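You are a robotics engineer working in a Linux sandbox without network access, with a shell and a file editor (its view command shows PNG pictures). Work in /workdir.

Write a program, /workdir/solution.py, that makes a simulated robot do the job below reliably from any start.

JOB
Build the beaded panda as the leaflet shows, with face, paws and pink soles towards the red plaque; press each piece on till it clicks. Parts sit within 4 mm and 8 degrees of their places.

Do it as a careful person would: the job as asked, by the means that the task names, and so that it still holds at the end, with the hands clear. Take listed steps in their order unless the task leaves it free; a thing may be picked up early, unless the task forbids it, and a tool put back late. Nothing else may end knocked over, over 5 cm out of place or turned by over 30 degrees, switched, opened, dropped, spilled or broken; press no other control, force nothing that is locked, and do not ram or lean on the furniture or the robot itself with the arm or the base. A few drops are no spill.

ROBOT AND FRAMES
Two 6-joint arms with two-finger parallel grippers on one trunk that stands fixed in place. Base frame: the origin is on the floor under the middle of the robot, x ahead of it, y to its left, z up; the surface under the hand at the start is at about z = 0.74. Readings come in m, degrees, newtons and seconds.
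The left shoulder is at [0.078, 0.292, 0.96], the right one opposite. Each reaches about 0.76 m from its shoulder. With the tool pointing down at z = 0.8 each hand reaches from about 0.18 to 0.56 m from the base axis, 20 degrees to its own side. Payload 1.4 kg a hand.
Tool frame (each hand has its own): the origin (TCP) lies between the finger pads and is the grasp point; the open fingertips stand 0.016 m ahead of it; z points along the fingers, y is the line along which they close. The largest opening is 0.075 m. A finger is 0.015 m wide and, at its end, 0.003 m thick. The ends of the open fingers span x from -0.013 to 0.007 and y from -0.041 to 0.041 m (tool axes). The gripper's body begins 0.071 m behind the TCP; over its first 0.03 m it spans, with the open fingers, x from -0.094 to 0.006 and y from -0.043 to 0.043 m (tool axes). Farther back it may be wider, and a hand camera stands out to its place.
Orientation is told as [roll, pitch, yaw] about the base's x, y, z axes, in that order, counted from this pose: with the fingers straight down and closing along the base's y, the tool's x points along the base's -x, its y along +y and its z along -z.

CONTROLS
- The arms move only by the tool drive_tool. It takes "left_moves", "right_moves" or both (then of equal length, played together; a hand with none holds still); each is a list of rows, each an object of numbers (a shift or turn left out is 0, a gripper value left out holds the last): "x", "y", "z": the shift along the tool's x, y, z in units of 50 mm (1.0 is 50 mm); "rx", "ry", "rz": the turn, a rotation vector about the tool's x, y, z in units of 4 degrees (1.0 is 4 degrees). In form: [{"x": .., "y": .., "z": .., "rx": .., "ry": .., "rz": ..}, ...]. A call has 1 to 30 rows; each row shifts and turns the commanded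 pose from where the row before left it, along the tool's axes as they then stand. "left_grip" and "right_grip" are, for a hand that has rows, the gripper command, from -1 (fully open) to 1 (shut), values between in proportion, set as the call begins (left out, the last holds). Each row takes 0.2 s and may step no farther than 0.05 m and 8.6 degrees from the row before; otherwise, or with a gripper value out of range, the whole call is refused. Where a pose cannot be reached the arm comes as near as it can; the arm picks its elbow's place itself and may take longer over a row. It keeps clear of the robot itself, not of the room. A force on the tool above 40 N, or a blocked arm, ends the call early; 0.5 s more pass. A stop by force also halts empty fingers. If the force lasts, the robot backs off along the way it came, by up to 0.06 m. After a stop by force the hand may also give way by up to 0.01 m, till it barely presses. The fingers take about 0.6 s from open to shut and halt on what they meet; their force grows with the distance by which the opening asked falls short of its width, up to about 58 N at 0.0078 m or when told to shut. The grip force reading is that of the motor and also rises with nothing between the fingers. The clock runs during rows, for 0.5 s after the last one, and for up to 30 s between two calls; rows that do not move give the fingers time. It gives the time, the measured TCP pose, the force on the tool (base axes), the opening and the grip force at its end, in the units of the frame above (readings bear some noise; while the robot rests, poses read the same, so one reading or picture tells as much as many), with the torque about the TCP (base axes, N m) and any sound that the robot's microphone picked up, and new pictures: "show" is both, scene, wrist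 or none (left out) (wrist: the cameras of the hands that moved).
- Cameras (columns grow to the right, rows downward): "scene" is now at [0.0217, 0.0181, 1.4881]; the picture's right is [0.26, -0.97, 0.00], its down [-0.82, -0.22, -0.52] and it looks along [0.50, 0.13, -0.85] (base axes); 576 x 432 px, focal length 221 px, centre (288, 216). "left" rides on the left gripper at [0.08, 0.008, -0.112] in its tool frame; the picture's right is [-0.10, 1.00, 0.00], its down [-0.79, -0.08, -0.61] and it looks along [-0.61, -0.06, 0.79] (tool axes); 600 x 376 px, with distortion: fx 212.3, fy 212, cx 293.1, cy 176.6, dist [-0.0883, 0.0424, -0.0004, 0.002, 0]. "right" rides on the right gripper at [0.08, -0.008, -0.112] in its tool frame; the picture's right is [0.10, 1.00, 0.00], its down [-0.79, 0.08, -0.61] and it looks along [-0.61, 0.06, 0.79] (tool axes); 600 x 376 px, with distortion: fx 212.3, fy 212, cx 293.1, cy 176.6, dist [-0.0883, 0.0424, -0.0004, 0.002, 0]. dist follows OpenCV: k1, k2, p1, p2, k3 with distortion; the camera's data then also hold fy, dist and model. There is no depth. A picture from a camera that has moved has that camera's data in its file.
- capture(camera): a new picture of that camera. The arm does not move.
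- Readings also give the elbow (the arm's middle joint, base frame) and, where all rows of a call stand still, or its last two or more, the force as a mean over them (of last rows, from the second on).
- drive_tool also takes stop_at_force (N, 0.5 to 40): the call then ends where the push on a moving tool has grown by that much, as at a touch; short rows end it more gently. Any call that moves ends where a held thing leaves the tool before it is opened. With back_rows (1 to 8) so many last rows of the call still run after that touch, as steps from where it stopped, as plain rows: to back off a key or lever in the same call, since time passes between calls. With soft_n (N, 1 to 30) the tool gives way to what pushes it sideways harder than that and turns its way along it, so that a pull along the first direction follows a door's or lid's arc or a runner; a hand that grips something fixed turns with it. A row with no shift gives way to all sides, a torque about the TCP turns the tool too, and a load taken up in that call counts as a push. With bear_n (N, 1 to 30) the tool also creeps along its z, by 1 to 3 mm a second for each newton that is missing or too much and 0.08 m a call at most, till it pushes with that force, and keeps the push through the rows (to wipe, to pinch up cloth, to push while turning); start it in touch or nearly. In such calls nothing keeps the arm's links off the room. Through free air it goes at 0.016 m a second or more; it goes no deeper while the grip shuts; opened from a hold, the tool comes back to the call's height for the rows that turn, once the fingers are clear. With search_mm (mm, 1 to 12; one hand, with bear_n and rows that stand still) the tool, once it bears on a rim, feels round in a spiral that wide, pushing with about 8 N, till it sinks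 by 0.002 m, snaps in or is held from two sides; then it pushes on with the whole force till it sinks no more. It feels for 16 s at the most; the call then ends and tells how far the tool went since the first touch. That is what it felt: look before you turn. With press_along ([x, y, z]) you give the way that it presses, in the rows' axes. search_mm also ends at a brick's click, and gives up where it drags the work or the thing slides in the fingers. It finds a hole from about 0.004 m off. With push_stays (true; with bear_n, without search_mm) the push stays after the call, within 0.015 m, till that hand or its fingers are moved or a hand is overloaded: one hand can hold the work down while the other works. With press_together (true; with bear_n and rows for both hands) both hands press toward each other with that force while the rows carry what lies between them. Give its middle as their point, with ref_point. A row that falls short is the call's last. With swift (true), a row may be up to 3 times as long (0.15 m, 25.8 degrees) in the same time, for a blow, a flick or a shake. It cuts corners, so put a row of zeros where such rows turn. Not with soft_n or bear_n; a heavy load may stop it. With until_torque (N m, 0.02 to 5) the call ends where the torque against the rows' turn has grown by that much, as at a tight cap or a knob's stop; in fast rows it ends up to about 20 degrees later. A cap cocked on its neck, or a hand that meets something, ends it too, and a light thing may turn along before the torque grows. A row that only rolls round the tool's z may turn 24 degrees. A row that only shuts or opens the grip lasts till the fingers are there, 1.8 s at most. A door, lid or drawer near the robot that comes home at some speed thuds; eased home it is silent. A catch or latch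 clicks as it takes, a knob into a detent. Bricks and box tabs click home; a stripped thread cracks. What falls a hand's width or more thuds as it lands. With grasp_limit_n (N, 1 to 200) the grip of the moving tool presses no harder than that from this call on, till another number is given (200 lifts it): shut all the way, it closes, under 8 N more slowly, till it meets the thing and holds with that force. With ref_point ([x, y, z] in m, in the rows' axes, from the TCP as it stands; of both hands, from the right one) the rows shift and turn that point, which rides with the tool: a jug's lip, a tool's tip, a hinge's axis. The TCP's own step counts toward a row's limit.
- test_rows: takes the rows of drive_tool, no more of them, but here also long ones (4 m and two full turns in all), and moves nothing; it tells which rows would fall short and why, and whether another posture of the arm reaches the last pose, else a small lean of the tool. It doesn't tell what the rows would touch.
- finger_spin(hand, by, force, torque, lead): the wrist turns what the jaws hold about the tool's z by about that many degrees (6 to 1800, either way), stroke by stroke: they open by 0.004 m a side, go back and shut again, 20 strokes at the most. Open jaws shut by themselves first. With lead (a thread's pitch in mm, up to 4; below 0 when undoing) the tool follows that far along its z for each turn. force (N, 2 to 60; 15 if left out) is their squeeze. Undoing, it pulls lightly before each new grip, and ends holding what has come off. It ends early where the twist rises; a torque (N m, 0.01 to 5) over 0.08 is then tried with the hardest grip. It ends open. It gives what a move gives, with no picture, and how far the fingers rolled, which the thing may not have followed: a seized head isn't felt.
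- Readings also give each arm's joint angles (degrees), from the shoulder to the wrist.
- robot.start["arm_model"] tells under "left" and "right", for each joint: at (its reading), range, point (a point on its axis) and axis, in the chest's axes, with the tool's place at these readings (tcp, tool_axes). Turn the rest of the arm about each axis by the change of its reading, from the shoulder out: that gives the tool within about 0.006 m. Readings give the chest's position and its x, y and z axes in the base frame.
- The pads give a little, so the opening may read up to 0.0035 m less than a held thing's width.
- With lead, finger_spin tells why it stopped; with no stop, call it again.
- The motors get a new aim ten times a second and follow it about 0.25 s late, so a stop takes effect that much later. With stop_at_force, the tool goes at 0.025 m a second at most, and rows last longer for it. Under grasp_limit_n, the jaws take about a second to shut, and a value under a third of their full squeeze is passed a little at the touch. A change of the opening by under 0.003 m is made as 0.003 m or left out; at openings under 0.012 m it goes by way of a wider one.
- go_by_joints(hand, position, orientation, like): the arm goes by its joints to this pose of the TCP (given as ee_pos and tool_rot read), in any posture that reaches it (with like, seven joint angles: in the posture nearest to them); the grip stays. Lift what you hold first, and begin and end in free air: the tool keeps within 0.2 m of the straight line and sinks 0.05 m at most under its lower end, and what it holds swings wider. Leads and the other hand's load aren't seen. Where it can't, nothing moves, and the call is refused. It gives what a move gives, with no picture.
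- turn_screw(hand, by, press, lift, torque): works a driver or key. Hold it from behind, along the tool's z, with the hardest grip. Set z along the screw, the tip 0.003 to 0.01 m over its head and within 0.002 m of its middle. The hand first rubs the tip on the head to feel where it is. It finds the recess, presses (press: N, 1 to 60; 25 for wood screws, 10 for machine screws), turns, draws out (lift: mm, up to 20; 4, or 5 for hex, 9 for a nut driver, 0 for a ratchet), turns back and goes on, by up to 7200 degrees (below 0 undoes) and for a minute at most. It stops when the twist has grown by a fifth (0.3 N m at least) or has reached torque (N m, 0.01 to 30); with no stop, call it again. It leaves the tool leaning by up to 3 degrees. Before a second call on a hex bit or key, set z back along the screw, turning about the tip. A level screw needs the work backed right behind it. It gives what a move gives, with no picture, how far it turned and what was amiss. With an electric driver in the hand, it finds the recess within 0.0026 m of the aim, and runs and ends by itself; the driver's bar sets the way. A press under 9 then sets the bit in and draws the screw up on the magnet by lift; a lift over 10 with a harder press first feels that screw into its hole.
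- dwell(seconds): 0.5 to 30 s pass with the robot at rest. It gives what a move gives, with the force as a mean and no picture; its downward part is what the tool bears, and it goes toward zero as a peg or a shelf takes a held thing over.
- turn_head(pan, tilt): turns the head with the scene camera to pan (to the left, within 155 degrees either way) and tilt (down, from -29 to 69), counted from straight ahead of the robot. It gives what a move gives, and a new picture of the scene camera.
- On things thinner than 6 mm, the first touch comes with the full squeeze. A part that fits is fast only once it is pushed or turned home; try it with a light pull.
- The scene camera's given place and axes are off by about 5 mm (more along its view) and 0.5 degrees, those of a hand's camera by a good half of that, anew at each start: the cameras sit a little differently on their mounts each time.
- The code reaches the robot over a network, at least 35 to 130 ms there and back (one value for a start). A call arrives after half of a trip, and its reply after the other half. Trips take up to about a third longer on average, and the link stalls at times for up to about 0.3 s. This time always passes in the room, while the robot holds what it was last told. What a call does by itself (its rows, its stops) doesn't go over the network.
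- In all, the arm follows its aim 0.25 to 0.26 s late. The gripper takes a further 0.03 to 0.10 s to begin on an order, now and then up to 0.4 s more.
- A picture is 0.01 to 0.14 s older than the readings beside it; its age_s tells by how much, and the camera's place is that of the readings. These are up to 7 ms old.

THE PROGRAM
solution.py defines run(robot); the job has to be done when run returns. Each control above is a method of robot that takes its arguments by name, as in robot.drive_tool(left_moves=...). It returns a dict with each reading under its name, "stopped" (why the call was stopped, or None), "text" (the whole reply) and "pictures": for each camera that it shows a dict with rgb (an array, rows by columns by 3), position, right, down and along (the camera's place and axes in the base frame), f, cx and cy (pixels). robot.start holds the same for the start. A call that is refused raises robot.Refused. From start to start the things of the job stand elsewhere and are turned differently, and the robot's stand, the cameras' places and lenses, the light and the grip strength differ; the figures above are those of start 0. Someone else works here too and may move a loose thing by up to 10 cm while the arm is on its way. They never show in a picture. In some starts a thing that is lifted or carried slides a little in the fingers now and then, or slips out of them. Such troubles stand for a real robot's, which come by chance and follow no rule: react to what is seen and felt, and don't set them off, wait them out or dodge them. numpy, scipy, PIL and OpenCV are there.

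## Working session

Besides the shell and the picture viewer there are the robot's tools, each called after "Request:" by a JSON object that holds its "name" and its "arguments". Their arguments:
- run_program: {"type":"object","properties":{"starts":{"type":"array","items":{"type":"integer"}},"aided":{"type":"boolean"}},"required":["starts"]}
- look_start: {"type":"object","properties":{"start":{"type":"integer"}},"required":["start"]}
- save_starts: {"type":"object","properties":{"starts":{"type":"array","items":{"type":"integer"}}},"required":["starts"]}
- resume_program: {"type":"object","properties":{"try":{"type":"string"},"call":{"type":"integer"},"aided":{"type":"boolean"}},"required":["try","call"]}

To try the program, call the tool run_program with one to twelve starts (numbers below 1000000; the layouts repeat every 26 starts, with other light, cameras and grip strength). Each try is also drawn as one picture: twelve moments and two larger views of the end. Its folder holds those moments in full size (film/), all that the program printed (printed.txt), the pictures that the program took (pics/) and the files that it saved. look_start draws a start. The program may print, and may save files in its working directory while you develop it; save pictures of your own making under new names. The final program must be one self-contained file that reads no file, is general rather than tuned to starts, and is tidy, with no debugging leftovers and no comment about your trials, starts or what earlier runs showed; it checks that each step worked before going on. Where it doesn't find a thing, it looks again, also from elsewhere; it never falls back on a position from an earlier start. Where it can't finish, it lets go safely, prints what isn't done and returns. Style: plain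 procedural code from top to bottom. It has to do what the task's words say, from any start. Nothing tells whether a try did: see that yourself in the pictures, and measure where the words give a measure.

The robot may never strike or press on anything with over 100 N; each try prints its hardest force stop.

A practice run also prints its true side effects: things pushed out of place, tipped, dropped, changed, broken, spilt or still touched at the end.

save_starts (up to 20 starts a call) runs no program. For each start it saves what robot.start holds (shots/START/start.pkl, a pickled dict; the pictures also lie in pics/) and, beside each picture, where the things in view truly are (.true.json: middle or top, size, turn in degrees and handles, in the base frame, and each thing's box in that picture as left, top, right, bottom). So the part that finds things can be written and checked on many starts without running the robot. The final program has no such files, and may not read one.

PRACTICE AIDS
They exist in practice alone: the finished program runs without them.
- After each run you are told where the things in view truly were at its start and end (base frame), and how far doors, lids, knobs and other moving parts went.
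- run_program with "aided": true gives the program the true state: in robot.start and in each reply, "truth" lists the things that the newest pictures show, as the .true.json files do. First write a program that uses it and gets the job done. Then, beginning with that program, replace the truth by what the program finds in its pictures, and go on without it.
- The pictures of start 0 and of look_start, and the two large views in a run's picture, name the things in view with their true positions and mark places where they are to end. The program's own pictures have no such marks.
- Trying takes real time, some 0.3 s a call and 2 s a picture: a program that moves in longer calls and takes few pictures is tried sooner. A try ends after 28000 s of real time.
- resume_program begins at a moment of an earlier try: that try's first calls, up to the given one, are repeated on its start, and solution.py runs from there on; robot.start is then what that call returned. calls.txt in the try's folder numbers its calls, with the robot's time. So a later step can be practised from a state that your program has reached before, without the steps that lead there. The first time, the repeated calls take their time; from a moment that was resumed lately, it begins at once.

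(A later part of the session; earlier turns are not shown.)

```bash
cd /workdir; ls; wc -l src/*.py dev/*.py; cat src/00* 2>/dev/null; cat src/10_geometry.py src/20_shapes.py
```

```text
dev
pics
runs
shots
solution.py
src
start0
  103 src/10_geometry.py
  108 src/20_shapes.py
  290 src/30_vision.py
  113 src/40_estimate.py
  232 src/50_motion.py
   97 src/60_scene.py
   30 dev/aid.py
   29 dev/data.py
   19 dev/draw.py
   94 dev/lib0.py
    6 dev/load.py
   14 dev/mont.py
   53 dev/pl0.py
   18 dev/vis0.py
 1206 total
from itertools import islice

import cv2
import numpy as np
from scipy import ndimage
from scipy.spatial import ConvexHull
from scipy.spatial.transform import Rotation

MM = 0.001
DEG = np.pi / 180
TABLE = 0.74
X, Y, Z = np.eye(3)
RANDOM = np.random.default_rng(0)


# ---------------------------------------------------------------- frames

def frame(shift=(0, 0, 0), turn=(0, 0, 0)):
    """4 x 4 frames from shifts and rotation vectors."""
    shift, turn = np.broadcast_arrays(np.asarray(shift, float), np.asarray(turn, float))
    T = np.zeros(shift.shape[:-1] + (4, 4))
    T[..., :3, :3] = Rotation.from_rotvec(turn.reshape(-1, 3).copy()).as_matrix().reshape(shift.shape + (3,))
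    T[..., :3, 3] = shift
    T[..., 3, 3] = 1
    return T


def nudge(step):
    return frame(step[:3], step[3:])


def between(A, B):
    """The shift and turn, in A's axes, that lead from frame A to frame B."""
    T = np.linalg.inv(A) @ B
    return np.r_[T[:3, 3], Rotation.from_matrix(T[:3, :3]).as_rotvec()]


def carry(T, points):
    return points @ np.swapaxes(T[..., :3, :3], -1, -2) + (T[..., None, :3, 3] if T.ndim > 2 else T[:3, 3])


def adjoint(T):
    R = T[:3, :3]
    return np.block([[R, np.cross(T[:3, 3], R.T).T], [np.zeros((3, 3)), R]])


def standing(x, y, yaw=0.0):
    """The frame of a thing that stands upright on the table."""
    x, y, yaw = np.broadcast_arrays(x, y, yaw)
    return frame(np.stack([x, y, np.full(x.shape, TABLE)], -1), yaw[..., None] * Z)


def yaw_of(T):
    return np.arctan2(T[..., 1, 0], T[..., 0, 0])


def wrap(angle):
    return (angle + np.pi) % (2 * np.pi) - np.pi


def combos(*ranges):
    return np.stack(np.meshgrid(*ranges, indexing="ij"), -1).reshape(-1, len(ranges))


def unit(v):
    return v / np.maximum(np.linalg.norm(v, axis=-1, keepdims=True), 1e-12)


# ---------------------------------------------------------------- the arms

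HANDS = ("left", "right")
SHOULDER = {"left": np.array([0.06, 0.3, 0.96]), "right": np.array([0.06, -0.3, 0.96])}
LINKS = [((0, 0, 0), Z), ((0.02, 0, 0), Y), ((0, 0, 0.264), Y), ((0.245, 0, 0.06), Y), ((0, 0, -0.074), X), ((0, 0, 0), Z)]
FLANGE = frame((-0.044, 0, -0.1663), np.pi * Y)
LOWEST = np.array([-140, -88, -66, -178, -88, -118]) * DEG
HIGHEST = np.array([140, 118, 85, -2, 88, 118]) * DEG
STIFFNESS = np.array([80, 80, 80, 10, 10, 10.0])


def forward(hand, joints):
    """The tool's frames at these joint angles, and each joint's screw axis."""
    T, screws = frame(SHOULDER[hand]), []
    for (offset, axis), angle in zip(LINKS, np.moveaxis(joints, -1, 0)):
        T = T @ frame(offset, np.multiply.outer(angle, axis))
        way = T[..., :3, :3] @ axis
        screws.append(np.concatenate([np.cross(T[..., :3, 3], way), way], -1))
    return T @ FLANGE, np.stack(screws, -1)


def backward(hand, T):
    """Joint angles for tool frames; not a number where they are out of reach."""
    W = T @ np.linalg.inv(FLANGE)
    x, y, z = np.moveaxis(W[..., :3, 3] - SHOULDER[hand], -1, 0)
    swing = np.arctan2(y, x)
    A = frame(turn=-swing[..., None] * Z) @ W
    pitch = np.arctan2(A[..., 0, 2], A[..., 2, 2])
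    out, up = np.hypot(x, y) - 0.02 + 0.074 * np.sin(pitch), z + 0.074 * np.cos(pitch)
    upper, fore, span = 0.264, np.hypot(0.245, 0.06), np.hypot(out, up)
    with np.errstate(invalid="ignore"):
        lift = np.arctan2(out, up) - np.arccos((upper ** 2 + span ** 2 - fore ** 2) / (2 * upper * span))
        elbow = np.arcsin((upper ** 2 + fore ** 2 - span ** 2) / (2 * upper * fore)) + np.arctan2(0.06, 0.245)
    return np.stack([swing, lift, elbow, pitch - lift - elbow, np.arcsin(np.clip(-A[..., 1, 2], -1, 1)),
                     np.arctan2(A[..., 1, 0], A[..., 1, 1])], -1)


# ---------------------------------------------------------------- shapes
# A shape is a list of convex pieces, each (corner points, colour). Sizes are written in mm.
# A part's frame lies in the mouth of its hole, z up, with its front towards -y.

def ball(centre, radii, colour, floor=0, ceiling=1000, turn=(0, 0, 0), count=260):
    k = np.arange(count) + 0.5
    z = 1 - 2 * k / count
    rim = np.sqrt(1 - z * z)
    points = carry(frame(centre, np.array(turn) * DEG), np.c_[rim * np.cos(2.4 * k), rim * np.sin(2.4 * k), z] * radii)
    points[:, 2] = points[:, 2].clip(floor, ceiling)
    return points * MM, colour


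def drum(x, y, radius, bottom, top, colour):
    angle, z = combos(np.arange(24) * 15 * DEG, [bottom, top]).T
    return np.c_[x + radius * np.cos(angle), y + radius * np.sin(angle), z] * MM, colour


def block(length, width, height, colour, edge=2):
    corners = combos([edge - length / 2, length / 2 - edge], [edge - width / 2, width / 2 - edge], [edge, height - edge])
    return np.vstack([ball(corner, edge, colour, count=60)[0] for corner in corners]), colour


def moved(T, shape):
    return [(carry(T, points), colour) for points, colour in shape]


def patch(centre, radii, azimuth, elevation, size):
    """Points of a round patch on an ellipsoid, and their normals; the angles are counted from the front."""
    ways = unit(ball((0, 0, 0), 1, "", -1, count=1500)[0])
    ways = ways[ways @ carry(frame(turn=azimuth * DEG * Z) @ frame(turn=-elevation * DEG * X), -Y) > np.cos(size * DEG)]
    return (centre + ways * radii) * MM, unit(ways / radii)


def seat(x, radius, bottom, top, colour):
    return [drum(x, 0, radius, bottom, top, colour), drum(x, 0, 2.3, top, top + 8, colour)]


PLINTH = [block(140, 120, 22, "wood"), drum(50, -13, 9.5, 22, 34, "brass")]
HOLDER = [block(50, 50, 30, "wood", 1)]
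LEAF = [ball((0, -19, 4.5), (4.7, 10.3, 2.6), "green", turn=(-8, 0, 0), count=120)]
SHAPES = {
    "plinth": PLINTH,
    "body": [ball((0, 0, 24.5), (27.4, 27.4, 27.5), "white", 0, 50)] + seat(0, 12, 48, 50, "white"),
    "foot": [ball((0, 0, 9.4), (11.3, 14.2, 12.4), "soled")],
    "tail": [ball((0, 0, 9), (9.55, 9.55, 9.2), "white")],
    "yoke": [ball((0, 0, 7.5), (24.9, 20.6, 11.3), "black", 0, 19)] + seat(0, 11, 17, 19, "black")
            + [ball((side * 19.1, -20.5, 9.3), (8.7, 17.3, 10.8), "black", turn=(-8, 0, 0)) for side in (1, -1)],
    "head": [ball((0, 0, 20.7), (26.9, 23.7, 21.8), "white"), ball((0, -22.5, 14.5), (6, 4.5, 4), "white", count=60)]
            + seat(17, 7.6, 26, 42, "white") + seat(-17, 7.6, 26, 42, "white"),
    "ear": [ball((0, 0, 7.1), (10.7, 10.7, 10.6), "black")],
    "stalk": [drum(0, 0, 5.3, 0, 116, "green"), drum(0, 0, 2.3, 116, 124, "green")],
    "sprig": [ball((0, 0, 11.4), (8.1, 8.1, 14.7), "green")]
             + [piece for angle in (-30, 90, 210) for piece in moved(frame(turn=angle * DEG * Z), LEAF)],
}
# Patches of another colour tell where a part's front is.
SPOTS = {"foot": ("pink", [patch((0, 0, 9.4), (10.8, 13.7, 11.9), -2, 14, 44)]), "ear": ("pink", []),
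         "head": ("dark", [patch((0, 0, 20.7), (26.4, 23.2, 21.3), side * 27.5, 17, 15) for side in (1, -1)]), "body": ("dark", [])}
PLAIN = ("pink", [])


def finger(side, opening, sections):
    """A finger as convex pieces between cross-sections (z, back, front, thickness), in the tool's frame."""
    rings = [np.array([(x, side * (opening / MM / 2 + y), z) for x in (back, front) for y in (0, thick)]) * MM
             for z, back, front, thick in sections]
    return [(np.vstack(pair), "black") for pair in zip(rings, rings[1:])]


FINGER_LOOK = [(14.2, -5.1, 7.2, 2.3), (-12.7, -25.5, 7.6, 6.9), (-45, -44.7, 9.4, 18.1)]
FINGER_ROOT = [(-41, -44, 10, 19), (-70, -70, 10, 24)]
PALM = [(combos([-90, 11], [-50, 50], [-56, -170]) * MM, "black")]


def fingers(opening, sections=FINGER_LOOK):
    return finger(1, opening, sections) + finger(-1, opening, sections)


def gripper(opening):
    return fingers(opening) + fingers(opening, FINGER_ROOT) + PALM


def cloud(shape, spacing):
    """Points about this far apart all over a shape's surface."""
    found = []
    for piece, _ in shape:
        hull = ConvexHull(piece)
        faces = piece[hull.simplices]
        area = np.linalg.norm(np.cross(faces[:, 1] - faces[:, 0], faces[:, 2] - faces[:, 0]), axis=1)
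        chosen = faces[RANDOM.choice(len(faces), int(4 * hull.area / spacing ** 2), p=area / area.sum())]
        found += [piece, np.einsum("nk,nka->na", RANDOM.dirichlet([0.5] * 3, len(chosen)), chosen)]
    points = np.vstack(found)
    return points[np.unique(np.round(points / spacing).astype(int) @ [1, 1000, 1000000], return_index=True)[1]]


FINGER_SOLID = [(16, -12, 7, 3), (-11, -31, 8, 7), (-50, -68, 9, 22), (-71, -90, 9, 23)]
FINGER_POINTS = np.vstack([cloud(finger(1, 0, FINGER_SOLID[:2]), 4 * MM), cloud(finger(1, 0, FINGER_SOLID[1:]), 12 * MM)])
HAND_POINTS = cloud([(combos([-94, 8], [-46, 46], [-71, -101]) * MM, "black"),
                     drum(-44, 0, 36, -140, -101, "black"),
                     ball((-44, 0, -180), (58, 58, 62), "black", -1000, count=30),
                     (combos([0, 70], [-14, 14], [-115, -140]) * MM, "black"),
                     (combos([62, 108], [-26, 26], [-98, -142]) * MM, "black")], 16 * MM)


def hand_points(opening):
    one = FINGER_POINTS + opening / 2 * Y
    return np.vstack([one, one * [1, -1, 1], HAND_POINTS])
```

```bash
cd /workdir; cat src/30_vision.py src/40_estimate.py
```

```text
# ---------------------------------------------------------------- pictures

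def camera_of(picture):
    axes = Rotation.from_matrix(np.array([picture["right"], picture["down"], picture["along"]]).T)
    return frame(picture["position"], axes.as_rotvec())


def pixels(picture, points):
    """Where points, given in the camera's axes, lie in the picture."""
    depth = np.maximum(points[..., 2], 1e-4)
    x, y = points[..., 0] / depth, points[..., 1] / depth
    k1, k2, p1, p2, k3 = picture.get("dist", np.zeros(5))
    r = x * x + y * y
    scale = 1 + r * (k1 + r * (k2 + r * k3))
    return np.stack([picture["cx"] + picture["f"] * (x * scale + 2 * p1 * x * y + p2 * (r + 2 * x * x)),
                     picture["cy"] + picture.get("fy", picture["f"]) * (y * scale + p1 * (r + 2 * y * y) + 2 * p2 * x * y)], -1)


def pixel_motion(picture, T, points):
    """How the pixels of points that ride on a frame change with its shift and turn."""
    return np.stack([pixels(picture, carry(T @ nudge(step), points)) - pixels(picture, carry(T, points)) for step in np.eye(6) * 1e-6], -1) * 1e6


def in_frame(picture, uv, border):
    return np.all((uv > border) & (uv < np.array(picture["rgb"].shape[1::-1]) - 1 - border), -1)


def colours_at(picture, uv):
    uv = uv.clip(-1e4, 1e4).astype(np.float32)
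    return cv2.remap(picture["rgb"], uv[..., 0], uv[..., 1], cv2.INTER_CUBIC, borderMode=cv2.BORDER_REPLICATE).astype(float)


def tints(rgb):
    """Red against green, green against blue, and brightness, as logarithms."""
    r, g, b = np.moveaxis(np.log(rgb + 8.0), -1, 0)
    return r - g, g - b, g


def table_tint(rgb):
    rgb = rgb.reshape(-1, 3)
    red, yellow, light = tints(rgb)
    table = (red > -0.05) & (red < 0.4) & (yellow > 0.4) & (yellow < 0.95) & (light > 4)
    plain = table & (rgb[:, 0] < 245)
    if plain.sum() < 50:
        return (0.19, np.median(yellow[table]), np.median(light[table])) if table.any() else (0.19, 0.62, 5.0)
    slant = np.percentile((red - 0.2 * yellow)[plain], 25)
    plain &= np.abs(red - 0.2 * yellow - slant) < 0.04
    table &= plain | (rgb[:, 0] >= 245)
    middle = np.median(yellow[table])
    return np.median((red - 0.2 * yellow)[plain]) + 0.2 * middle, middle, np.median(light[table])


def against_table(picture, rgb):
    """Tints relative to the table: its hue at any saturation has no red, and a neutral grey no yellow."""
    red, yellow, light = tints(rgb.clip(0))
    table_red, table_yellow, table_light = picture["table"]
    return red - table_red - 0.2 * (yellow - table_yellow), 1 + (yellow - table_yellow) / 0.56, light - table_light


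def ramp(value, low, high):
    return np.clip((value - low) / (high - low), 0, 1)


def likeness(picture, rgb, colour):
    """From 0 to 1: how much these pixels look like that material."""
    if colour == "soled":
        return np.maximum(likeness(picture, rgb, "black"), likeness(picture, rgb, "pink"))
    red, yellow, light = against_table(picture, rgb)
    if colour == "black":
        return ramp(light + 0.8 * yellow.clip(0, 1), -0.35, -0.85) * ramp(red, -0.25, -0.15)
    if colour == "white":
        return ramp(yellow, 0.6, 0.3) * ramp(light, -1.1, -0.7) * ramp(red, 0.16, 0.08)
    if colour == "green":
        return ramp(red, -0.08, -0.3) * ramp(yellow, 0.3, 0.6)
    if colour == "pink":
        return ramp(red, 0.12, 0.3) * ramp(yellow, 0.4, 0.2)
    if colour == "wood":
        return ramp(red, 0.015, 0.085) * ramp(yellow, 0.1, 0.3) * ramp(light, -1.6, -1.2)
    if colour == "brass":
        return ramp(yellow, 0.95, 1.45) * ramp(red, -0.2, -0.1)
    return ramp(np.abs(red), 0.075, 0.035) * ramp(yellow, 0.4, 0.6) * ramp(light, -1.3, -0.9)


def silhouette(points):
    """The rim points of a convex piece given in the camera's axes, in order, and the rim's outward normals."""
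    ahead = np.flatnonzero(points[:, 2] > 8 * MM)
    if len(ahead) < 3:
        return None
    flat = points[ahead, :2] / points[ahead, 2:]
    order = cv2.convexHull(flat.astype(np.float32), returnPoints=False)[:, 0]
    side = np.roll(flat[order], -1, 0) - flat[order]
    return points[ahead[order]], flat[order], unit(np.c_[side[:, 1], -side[:, 0]]), np.linalg.norm(side, axis=1)


def gap_to(shape, points):
    """How far, as an angle, the lines of sight to these points pass from a shape; all in the camera's axes."""
    flat = points[:, :2] / np.maximum(points[:, 2:], 1e-4)
    gap = np.full(len(points), np.inf)
    for piece, _ in shape:
        rim = silhouette(piece)
        if rim:
            gap = np.minimum(gap, (flat @ rim[2].T - np.sum(rim[1] * rim[2], 1)).max(1))
    return gap


def outline(picture, shape, others):
    """Points along the free outline of a shape in the camera's axes, with their outward ways and colours."""
    found = [(np.zeros((0, 3)), np.zeros((0, 3)), np.zeros(0, str))]
    for index, (piece, colour) in enumerate(shape):
        rim = silhouette(piece)
        if not rim:
            continue
        corners, _, normals, lengths = rim
        ends = np.cumsum(lengths)
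        along = np.arange(0.5 * 3, ends[-1] * picture["f"], 3 if colour != "wood" else 6)[:600] / picture["f"]
        k = np.searchsorted(ends, along)
        share = ((ends[k] - along) / lengths[k])[:, None]
        points = corners[k] * share + np.roll(corners, -1, 0)[k] * (1 - share)
        rest = shape[:index] + shape[index + 1:]
        free = gap_to([p for p in rest if p[1] != "wood"], points) * picture["f"] > (4 if colour == "wood" else 0.3)
        free &= gap_to([p for p in others if p[1] != "wood" or colour == "wood"], points) * picture["f"] > 4
        free &= in_frame(picture, pixels(picture, points), 6) & (np.hypot(*points.T[:2]) < 1.5 * points[:, 2])
        found.append((points[free], np.c_[normals[k], np.zeros(len(k))][free], np.full(free.sum(), colour)))
    return [np.concatenate(column) for column in zip(*found)]


def find_edges(picture, points, outward, colours, reach):
    """Searches across an outline for the edges of its materials. Gives the pixels, the normals and which are clear."""
    uv = pixels(picture, points)
    tangent = unit(pixels(picture, points + np.cross(outward, Z) * 1e-5) - uv)
    normal = tangent[:, ::-1] * [1, -1]
    normal *= np.sign(np.sum((pixels(picture, points + outward * 1e-5) - uv) * normal, 1))[:, None]
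    steps = np.arange(-2 * round(reach) - 10, 2 * round(reach) + 11) / 2
    rgb = np.mean([colours_at(picture, (uv + k * tangent)[:, None] + normal[:, None] * steps[:, None]) for k in (-1.2, 0, 1.2)], 0)
    like = np.zeros(rgb.shape[:2])
    for colour in set(colours):
        like[colours == colour] = likeness(picture, rgb[colours == colour], colour)
    drop = ndimage.correlate1d(like, np.r_[np.ones(8), 0, -np.ones(8)] / 8, axis=1)
    row = np.arange(len(uv))[:, None]
    at = 10 + np.argmax((drop - 0.15 * np.abs(steps) / (reach + 2))[:, 10:-10], 1)[:, None]
    contrast = rgb[row, at + np.arange(3, 7)].mean(1) - rgb[row, at - np.arange(3, 7)].mean(1)
    slope = ndimage.gaussian_filter1d(np.einsum("nsc,nc->ns", rgb, contrast), 1.6, axis=1, order=1)
    peak = at - 3 + np.argmax(slope[row, at + np.arange(-3, 4)], 1)[:, None]
    before, top, after = slope[row, peak + np.arange(-1, 2)].T
    offset = steps[peak[:, 0]] + 0.5 * np.clip(0.5 * (before - after) / np.minimum(before - 2 * top + after, -1e-9), -1, 1)
    return uv + normal * offset[:, None], normal, drop[row, at][:, 0] > 0.4


def colour_map(picture, colour):
    """The likeness of every pixel; "dark" stands for small patches that are darker than what is round them."""
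    if colour not in picture["maps"]:
        rgb = picture["rgb"].astype(np.float32)
        if colour == "dark":
            light = cv2.GaussianBlur(tints(rgb)[2], (0, 0), 1.3)
            like = ramp(cv2.morphologyEx(light, cv2.MORPH_BLACKHAT, disc(12)), 0.5, 1.0)
        else:
            like = likeness(picture, rgb, colour)
        picture["maps"][colour] = np.where(picture["hidden"], 0.3, like).astype(np.float32)
    return picture["maps"][colour]


def disc(radius):
    return (np.hypot(*np.mgrid[-radius:radius + 1, -radius:radius + 1]) < radius + 0.5).astype(np.uint8)


def stencil(size, outlines):
    """A mask that is filled within the convex hull of each set of pixels."""
    mask = np.zeros(size, np.uint8)
    for uv in outlines:
        if len(uv) > 2:
            cv2.fillConvexPoly(mask, cv2.convexHull((uv.clip(-3000, 3000) * 8).astype(np.int32)), 1, cv2.LINE_4, 3)
    return mask


def covered(picture, shape):
    """The pixels that a shape, given in the camera's axes, covers."""
    height, width = picture["rgb"].shape[:2]
    lens = np.array([[picture["f"], 0, picture["cx"]], [0, picture.get("fy", picture["f"]), picture["cy"]], [0, 0, 1]])
    uv = combos(np.arange(0, height, 2) + 0.5, np.arange(0, width, 2) + 0.5)[:, None, ::-1]
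    rays = cv2.undistortPoints(uv.copy(), lens, np.array(picture.get("dist", np.zeros(5))))[:, 0]
    gap = gap_to(shape, np.c_[rays, np.ones(len(rays))]).reshape(-1, (width + 1) // 2)
    return cv2.resize(gap.clip(-1, 1), (width, height)) * picture["f"] < 1.5


def facing(T, points, normals):
    """A patch's points in the camera's axes, and how squarely each faces the camera."""
    seen = carry(T, points)
    return seen, -np.sum(unit(seen) * (normals @ T[:3, :3].T), 1)


def spot_misses(picture, spots, T, others, reach):
    """For each patch in plain view: its middle in the part's frame, and by how many pixels it is seen off that."""
    found = []
    for points, normals in spots[1]:
        seen, square = facing(T, points, normals)
        uv = pixels(picture, seen[square > 0])
        if square.mean() < 0.25 or np.mean(gap_to(others, seen) < 0) > 0.05 or not in_frame(picture, uv, 5).all():
            continue
        expected = stencil(picture["hidden"].shape, [uv])
        weight = colour_map(picture, spots[0]) * cv2.dilate(expected, disc(int(min(reach, 4))))
        if 0.35 < weight.sum() / expected.sum() < 1.6:
            miss = np.subtract(ndimage.center_of_mass(weight), ndimage.center_of_mass(expected))[::-1]
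            found.append((np.average(points, 0, square.clip(0)), miss))
    return found


def match_view(picture, shape, spots, pose, places):
    """From 0 to 1: how well a picture shows a shape with this frame, if it is shifted by each of these places."""
    M = np.linalg.inv(picture["camera"]) @ pose
    centre = carry(pose, np.vstack([piece for piece, _ in shape]).mean(0))
    ahead = carry(np.linalg.inv(picture["camera"]), centre + np.vstack([np.zeros(3), places]))
    if ahead[0, 2] < 0.4 * np.linalg.norm(ahead[0]):
        return np.zeros(len(places))
    shifts = pixels(picture, ahead[1:]) - pixels(picture, ahead[0])
    outlines = [(pixels(picture, piece), colour) for piece, colour in moved(M, shape)]
    every = np.vstack([uv for uv, _ in outlines]).clip(-100, np.add(picture["hidden"].shape[::-1], 100))
    corner = np.floor(every.min(0)) - 14
    size = (np.ceil(every.max(0)) + 15 - corner).astype(int)[::-1]
    kernels, whole, colours = [], np.zeros(size, np.uint8), list(dict.fromkeys(colour for _, colour in shape))
    for colour in colours[::-1]:
        mask = stencil(size, [uv - corner for uv, kind in outlines if kind == colour])
        band = disc(int(np.clip(0.15 * np.sqrt(mask.sum()), 3, 12)))
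        inner, rim, ring = mask > whole, (mask > cv2.erode(mask, band)) > whole, (cv2.dilate(mask, band) > mask) > whole
        share = np.sqrt(inner.sum())
        kernels.append([colour, share * (0.5 * inner / (inner.sum() + 1) + 0.5 * rim / (rim.sum() + 1) - ring / (ring.sum() + 1)), share])
        whole |= mask
    total, score = sum(share for _, _, share in kernels) + 1e-9, 0.0
    if spots is not PLAIN:
        marks = stencil(size, [pixels(picture, seen[square > 0.1]) - corner for seen, square in (facing(M, *spot) for spot in spots[1])])
        weight = (1.0 if spots[0] == "pink" else 2.0) / (whole.sum() + 1)
        kernels.append([spots[0], total * weight * (2.0 * marks - (marks | cv2.erode(whole, disc(2)))), 0])
        score = -weight * marks.sum()
    slack = int(min(np.abs(shifts).max(), 120)) + 4
    scores = 0
    for colour, kernel, _ in kernels:
        window = cv2.warpAffine(colour_map(picture, colour), np.c_[np.eye(2), slack - corner], tuple(size[::-1] + 2 * slack), borderValue=0.3)
        scores += cv2.matchTemplate(window, kernel.astype(np.float32), cv2.TM_CCORR) / total
    return score + ndimage.map_coordinates(cv2.dilate(scores, disc(picture["slack"])), (shifts + slack).T[::-1], order=1)


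def match(pictures, shape, spots, pose, reach, turns):
    """The upright frame, within this reach and at one of these turns from a guess, that best fits the pictures."""
    steps = np.linspace(-reach, reach, 41)
    places = combos(steps, steps, [0])
    scores = np.array([np.mean([match_view(picture, shape, spots, pose @ frame(turn=turn * Z), places) for picture in pictures], 0)
                       for turn in turns])
    best = np.argmax(scores.max(1))
    return scores.max(), frame(places[scores[best] > scores.max() - 0.01].mean(0)) @ pose @ frame(turn=turns[best] * Z)


def fit_view(picture, shape, guess, spread, others=(), spots=PLAIN):
    """Fits a shape's frame in the camera's axes to its outline, from a guess with this covariance.

    Gives the frame, what the picture tells about a further step from it (rows @ step = values),
    the number of outline points in view and the share of them that lie on an edge.
    """
    T, trust, reach = guess, np.linalg.inv(spread), None
    view = {"frame": guess, "rows": np.zeros((6, 6)), "values": np.zeros(6), "points": 0, "match": 0.0}
    for last in [False] * 5 + [True]:
        points, outward, colours = outline(picture, moved(T, shape), others)
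        if len(points) < 8:
            return view
        local = carry(np.linalg.inv(T), points)
        motion = pixel_motion(picture, T, local)
        if reach is None:
            reach = np.clip(2.5 * np.sqrt(np.einsum("nai,ij,naj->n", motion, spread, motion).mean()), 3, 40)
        edges, normal, clear = find_edges(picture, points, outward, colours, reach)
        rows = np.c_[np.einsum("na,nai->ni", normal, motion), np.ones(len(points))]
        misses = np.sum((edges - pixels(picture, points)) * normal, 1)
        # Edges in the shadow along the table are the least exact; neighbouring points err alike.
        base = clear * np.where((colours == "wood") & (local[:, 2] < 4 * MM), 0.04, 1) * np.where(colours == "wood", 0.5, 0.35)
        for middle, miss in spot_misses(picture, spots, T, others, reach):
            rows = np.r_[rows, np.c_[pixel_motion(picture, T, middle), [0, 0]]]
            misses, base = np.r_[misses, miss], np.r_[base, 3, 3]
        prior = np.zeros((7, 7))
        prior[:6, :6], prior[6, 6] = trust, 1 / 0.4 ** 2
        step = np.zeros(7)
        for width in (reach / 2, reach / 4, reach / 5, reach / 5):
            weight = base / (1 + ((misses - rows @ step) / max(width, 1.0)) ** 2) ** 2
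            known, pull = rows.T @ (rows * weight[:, None]), rows.T @ (misses * weight)
            step = np.linalg.solve(known + prior, pull - prior @ np.r_[between(guess, T), 0])
        if not last:
            T, reach = T @ nudge(step[:6]), max(reach / 2, 3)
    bloat = known[:6, 6] / (known[6, 6] + prior[6, 6])
    strength, ways = np.linalg.eigh(known[:6, :6] - np.outer(bloat, known[6, :6]))
    root = np.sqrt(np.maximum(strength, 1e-6))
    return {"frame": T, "rows": root[:, None] * ways.T, "values": ways.T @ (pull[:6] - bloat * pull[6]) / root,
            "points": len(points), "match": np.mean(clear & (np.abs(misses - rows @ step)[:len(points)] < 2))}


# ---------------------------------------------------------------- calibration and tracking
# An arm's errors are 15 numbers: six joint offsets, a shift of its base, and the shift and turn of its camera.
# A track joins the views that one hand took of one thing, and estimates the thing's frame and these errors.

ARMS = {}
PLAY = np.array([0.1, 0.05, 0.05, 0.1, 0.1, 0.1]) * DEG


def spread_of(shift, rise, lean, yaw):
    return np.diag(np.square([shift * MM, shift * MM, rise * MM, lean * DEG, lean * DEG, yaw * DEG]))


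def first_errors(hand):
    """What is known of an arm's errors beforehand: its base is set so that the tool is about right over the table."""
    T, screws = forward(hand, backward(hand, frame((0.35, 0.7 * SHOULDER[hand][1], 0.85), np.pi * Y)))
    mix = np.eye(15)
    mix[6:9, :6] = -(adjoint(frame(-T[:3, 3])) @ screws)[:3]
    size = np.r_[np.array([0.7, 0.7, 0.7, 4, 1, 1]) * DEG, np.array([8, 8, 5, 2, 2, 2.5]) * MM, [0.3 * DEG] * 3]
    return {"errors": np.zeros(15), "spread": mix @ np.diag(size ** 2) @ mix.T}


def sag(joints):
    """How far the shoulder and the wrist give under the arm's weight."""
    shoulder, wrist = 0.65 * (np.sin(joints[..., 1]) - 0.7), -0.7 * np.sin(joints[..., 1:4].sum(-1))
    return np.stack([shoulder, wrist], -1) @ np.eye(6)[[1, 3]] * DEG


def true_tool(hand, joints):
    errors = ARMS[hand]["errors"]
    return frame(errors[6:9]) @ forward(hand, joints + errors[:6] + sag(joints))[0]


def joints_for(hand, T):
    """The joint readings at which the tool truly has these frames."""
    errors = ARMS[hand]["errors"]
    joints = backward(hand, frame(-errors[6:9]) @ T) - errors[:6]
    return joints - sag(joints - sag(joints))


def mount(hand):
    return ARMS[hand]["mount"] @ nudge(ARMS[hand]["errors"][9:])


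def new_track(hand, shape, pose, spread, spots=PLAIN):
    arm = ARMS[hand]
    prior = np.zeros((21, 21))
    prior[:15, :15], prior[15:, 15:] = arm["spread"], spread
    return {"hand": hand, "shape": shape, "spots": spots, "views": [], "first": (arm["errors"], pose, np.linalg.inv(prior)),
            "errors": arm["errors"], "pose": pose, "spread": prior}


def expect(track, joints):
    """The tracked thing's frame in the camera's axes, how it changes with the unknowns, and its scatter."""
    errors = track["errors"]
    T, screws = forward(track["hand"], joints + errors[:6] + sag(joints))
    base = frame(errors[6:9])
    camera = base @ T @ ARMS[track["hand"]]["mount"] @ nudge(errors[9:])
    moves = np.c_[adjoint(base) @ screws, np.eye(6)[:, :3], adjoint(camera)]
    change = np.c_[-adjoint(np.linalg.inv(track["pose"])) @ moves, np.eye(6)]
    scatter = (change[:, :6] * PLAY ** 2) @ change[:, :6].T + spread_of(0.15, 0.15, 0.03, 0.03)
    return np.linalg.inv(camera) @ track["pose"], change, scatter


def solve(track):
    """Fits the thing's frame and the arm's errors to all views; a view that disagrees with the rest counts less."""
    first_errors_, first_pose, trust = track["first"]
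    for turn in range(5):
        known = trust.copy()
        pull = -trust @ np.r_[track["errors"] - first_errors_, between(first_pose, track["pose"])]
        for view in track["views"]:
            T, change, scatter = expect(track, view["joints"])
            whiten = np.linalg.inv(np.linalg.cholesky(np.eye(6) + view["rows"] @ scatter @ view["rows"].T))
            rows = whiten @ view["rows"] @ change
            misses = whiten @ (view["values"] - view["rows"] @ between(view["frame"], T))
            view["strain"] = misses @ misses
            weight = 1 / (1 + view["strain"] / 25) if turn > 1 else 1
            known += weight * rows.T @ rows
            pull += weight * rows.T @ misses
        step = np.linalg.solve(known, pull)
        track["errors"], track["pose"] = track["errors"] + step[:15], track["pose"] @ nudge(step[15:])
    track["spread"] = np.linalg.inv(known)


def observe(track, picture, others=()):
    """Fits the tracked thing in a picture; others are shapes in the tool's frame that may hide it."""
    T, change, scatter = expect(track, picture["joints"])
    to_camera = np.linalg.inv(ARMS[track["hand"]]["mount"] @ nudge(track["errors"][9:]))
    hiding = moved(to_camera, gripper(picture["opening"]) + list(others))
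    view = fit_view(picture, track["shape"], T, 2 * (change @ track["spread"] @ change.T + scatter), hiding, track["spots"])
    return dict(view, joints=picture["joints"], picture=picture, hiding=hiding)


def learn(track):
    ARMS[track["hand"]].update(errors=track["errors"], spread=track["spread"][:15, :15])


def learn_mount(hand, pictures):
    """Finds from the fingers in these pictures how the camera sits on the hand."""
    arm = ARMS[hand]
    nominal, turn = np.linalg.inv(arm["mount"]), adjoint(arm["mount"])
    found = []
    for picture in pictures:
        roots = moved(nominal, fingers(picture["opening"], FINGER_ROOT) + PALM)
        view = fit_view(picture, fingers(picture["opening"]), nominal, turn @ arm["spread"][9:, 9:] @ turn.T, roots)
        if view["match"] > 0.6:
            found.append(between(arm["mount"], np.linalg.inv(view["frame"])))
    if found:
        at_tips = np.linalg.inv(turn)
        arm["errors"] = np.r_[arm["errors"][:9], np.median(found, 0)]
        arm["spread"][9:, 9:] = at_tips @ spread_of(0.4, 0.5, 0.3, 0.3) @ at_tips.T
    return bool(found)
```

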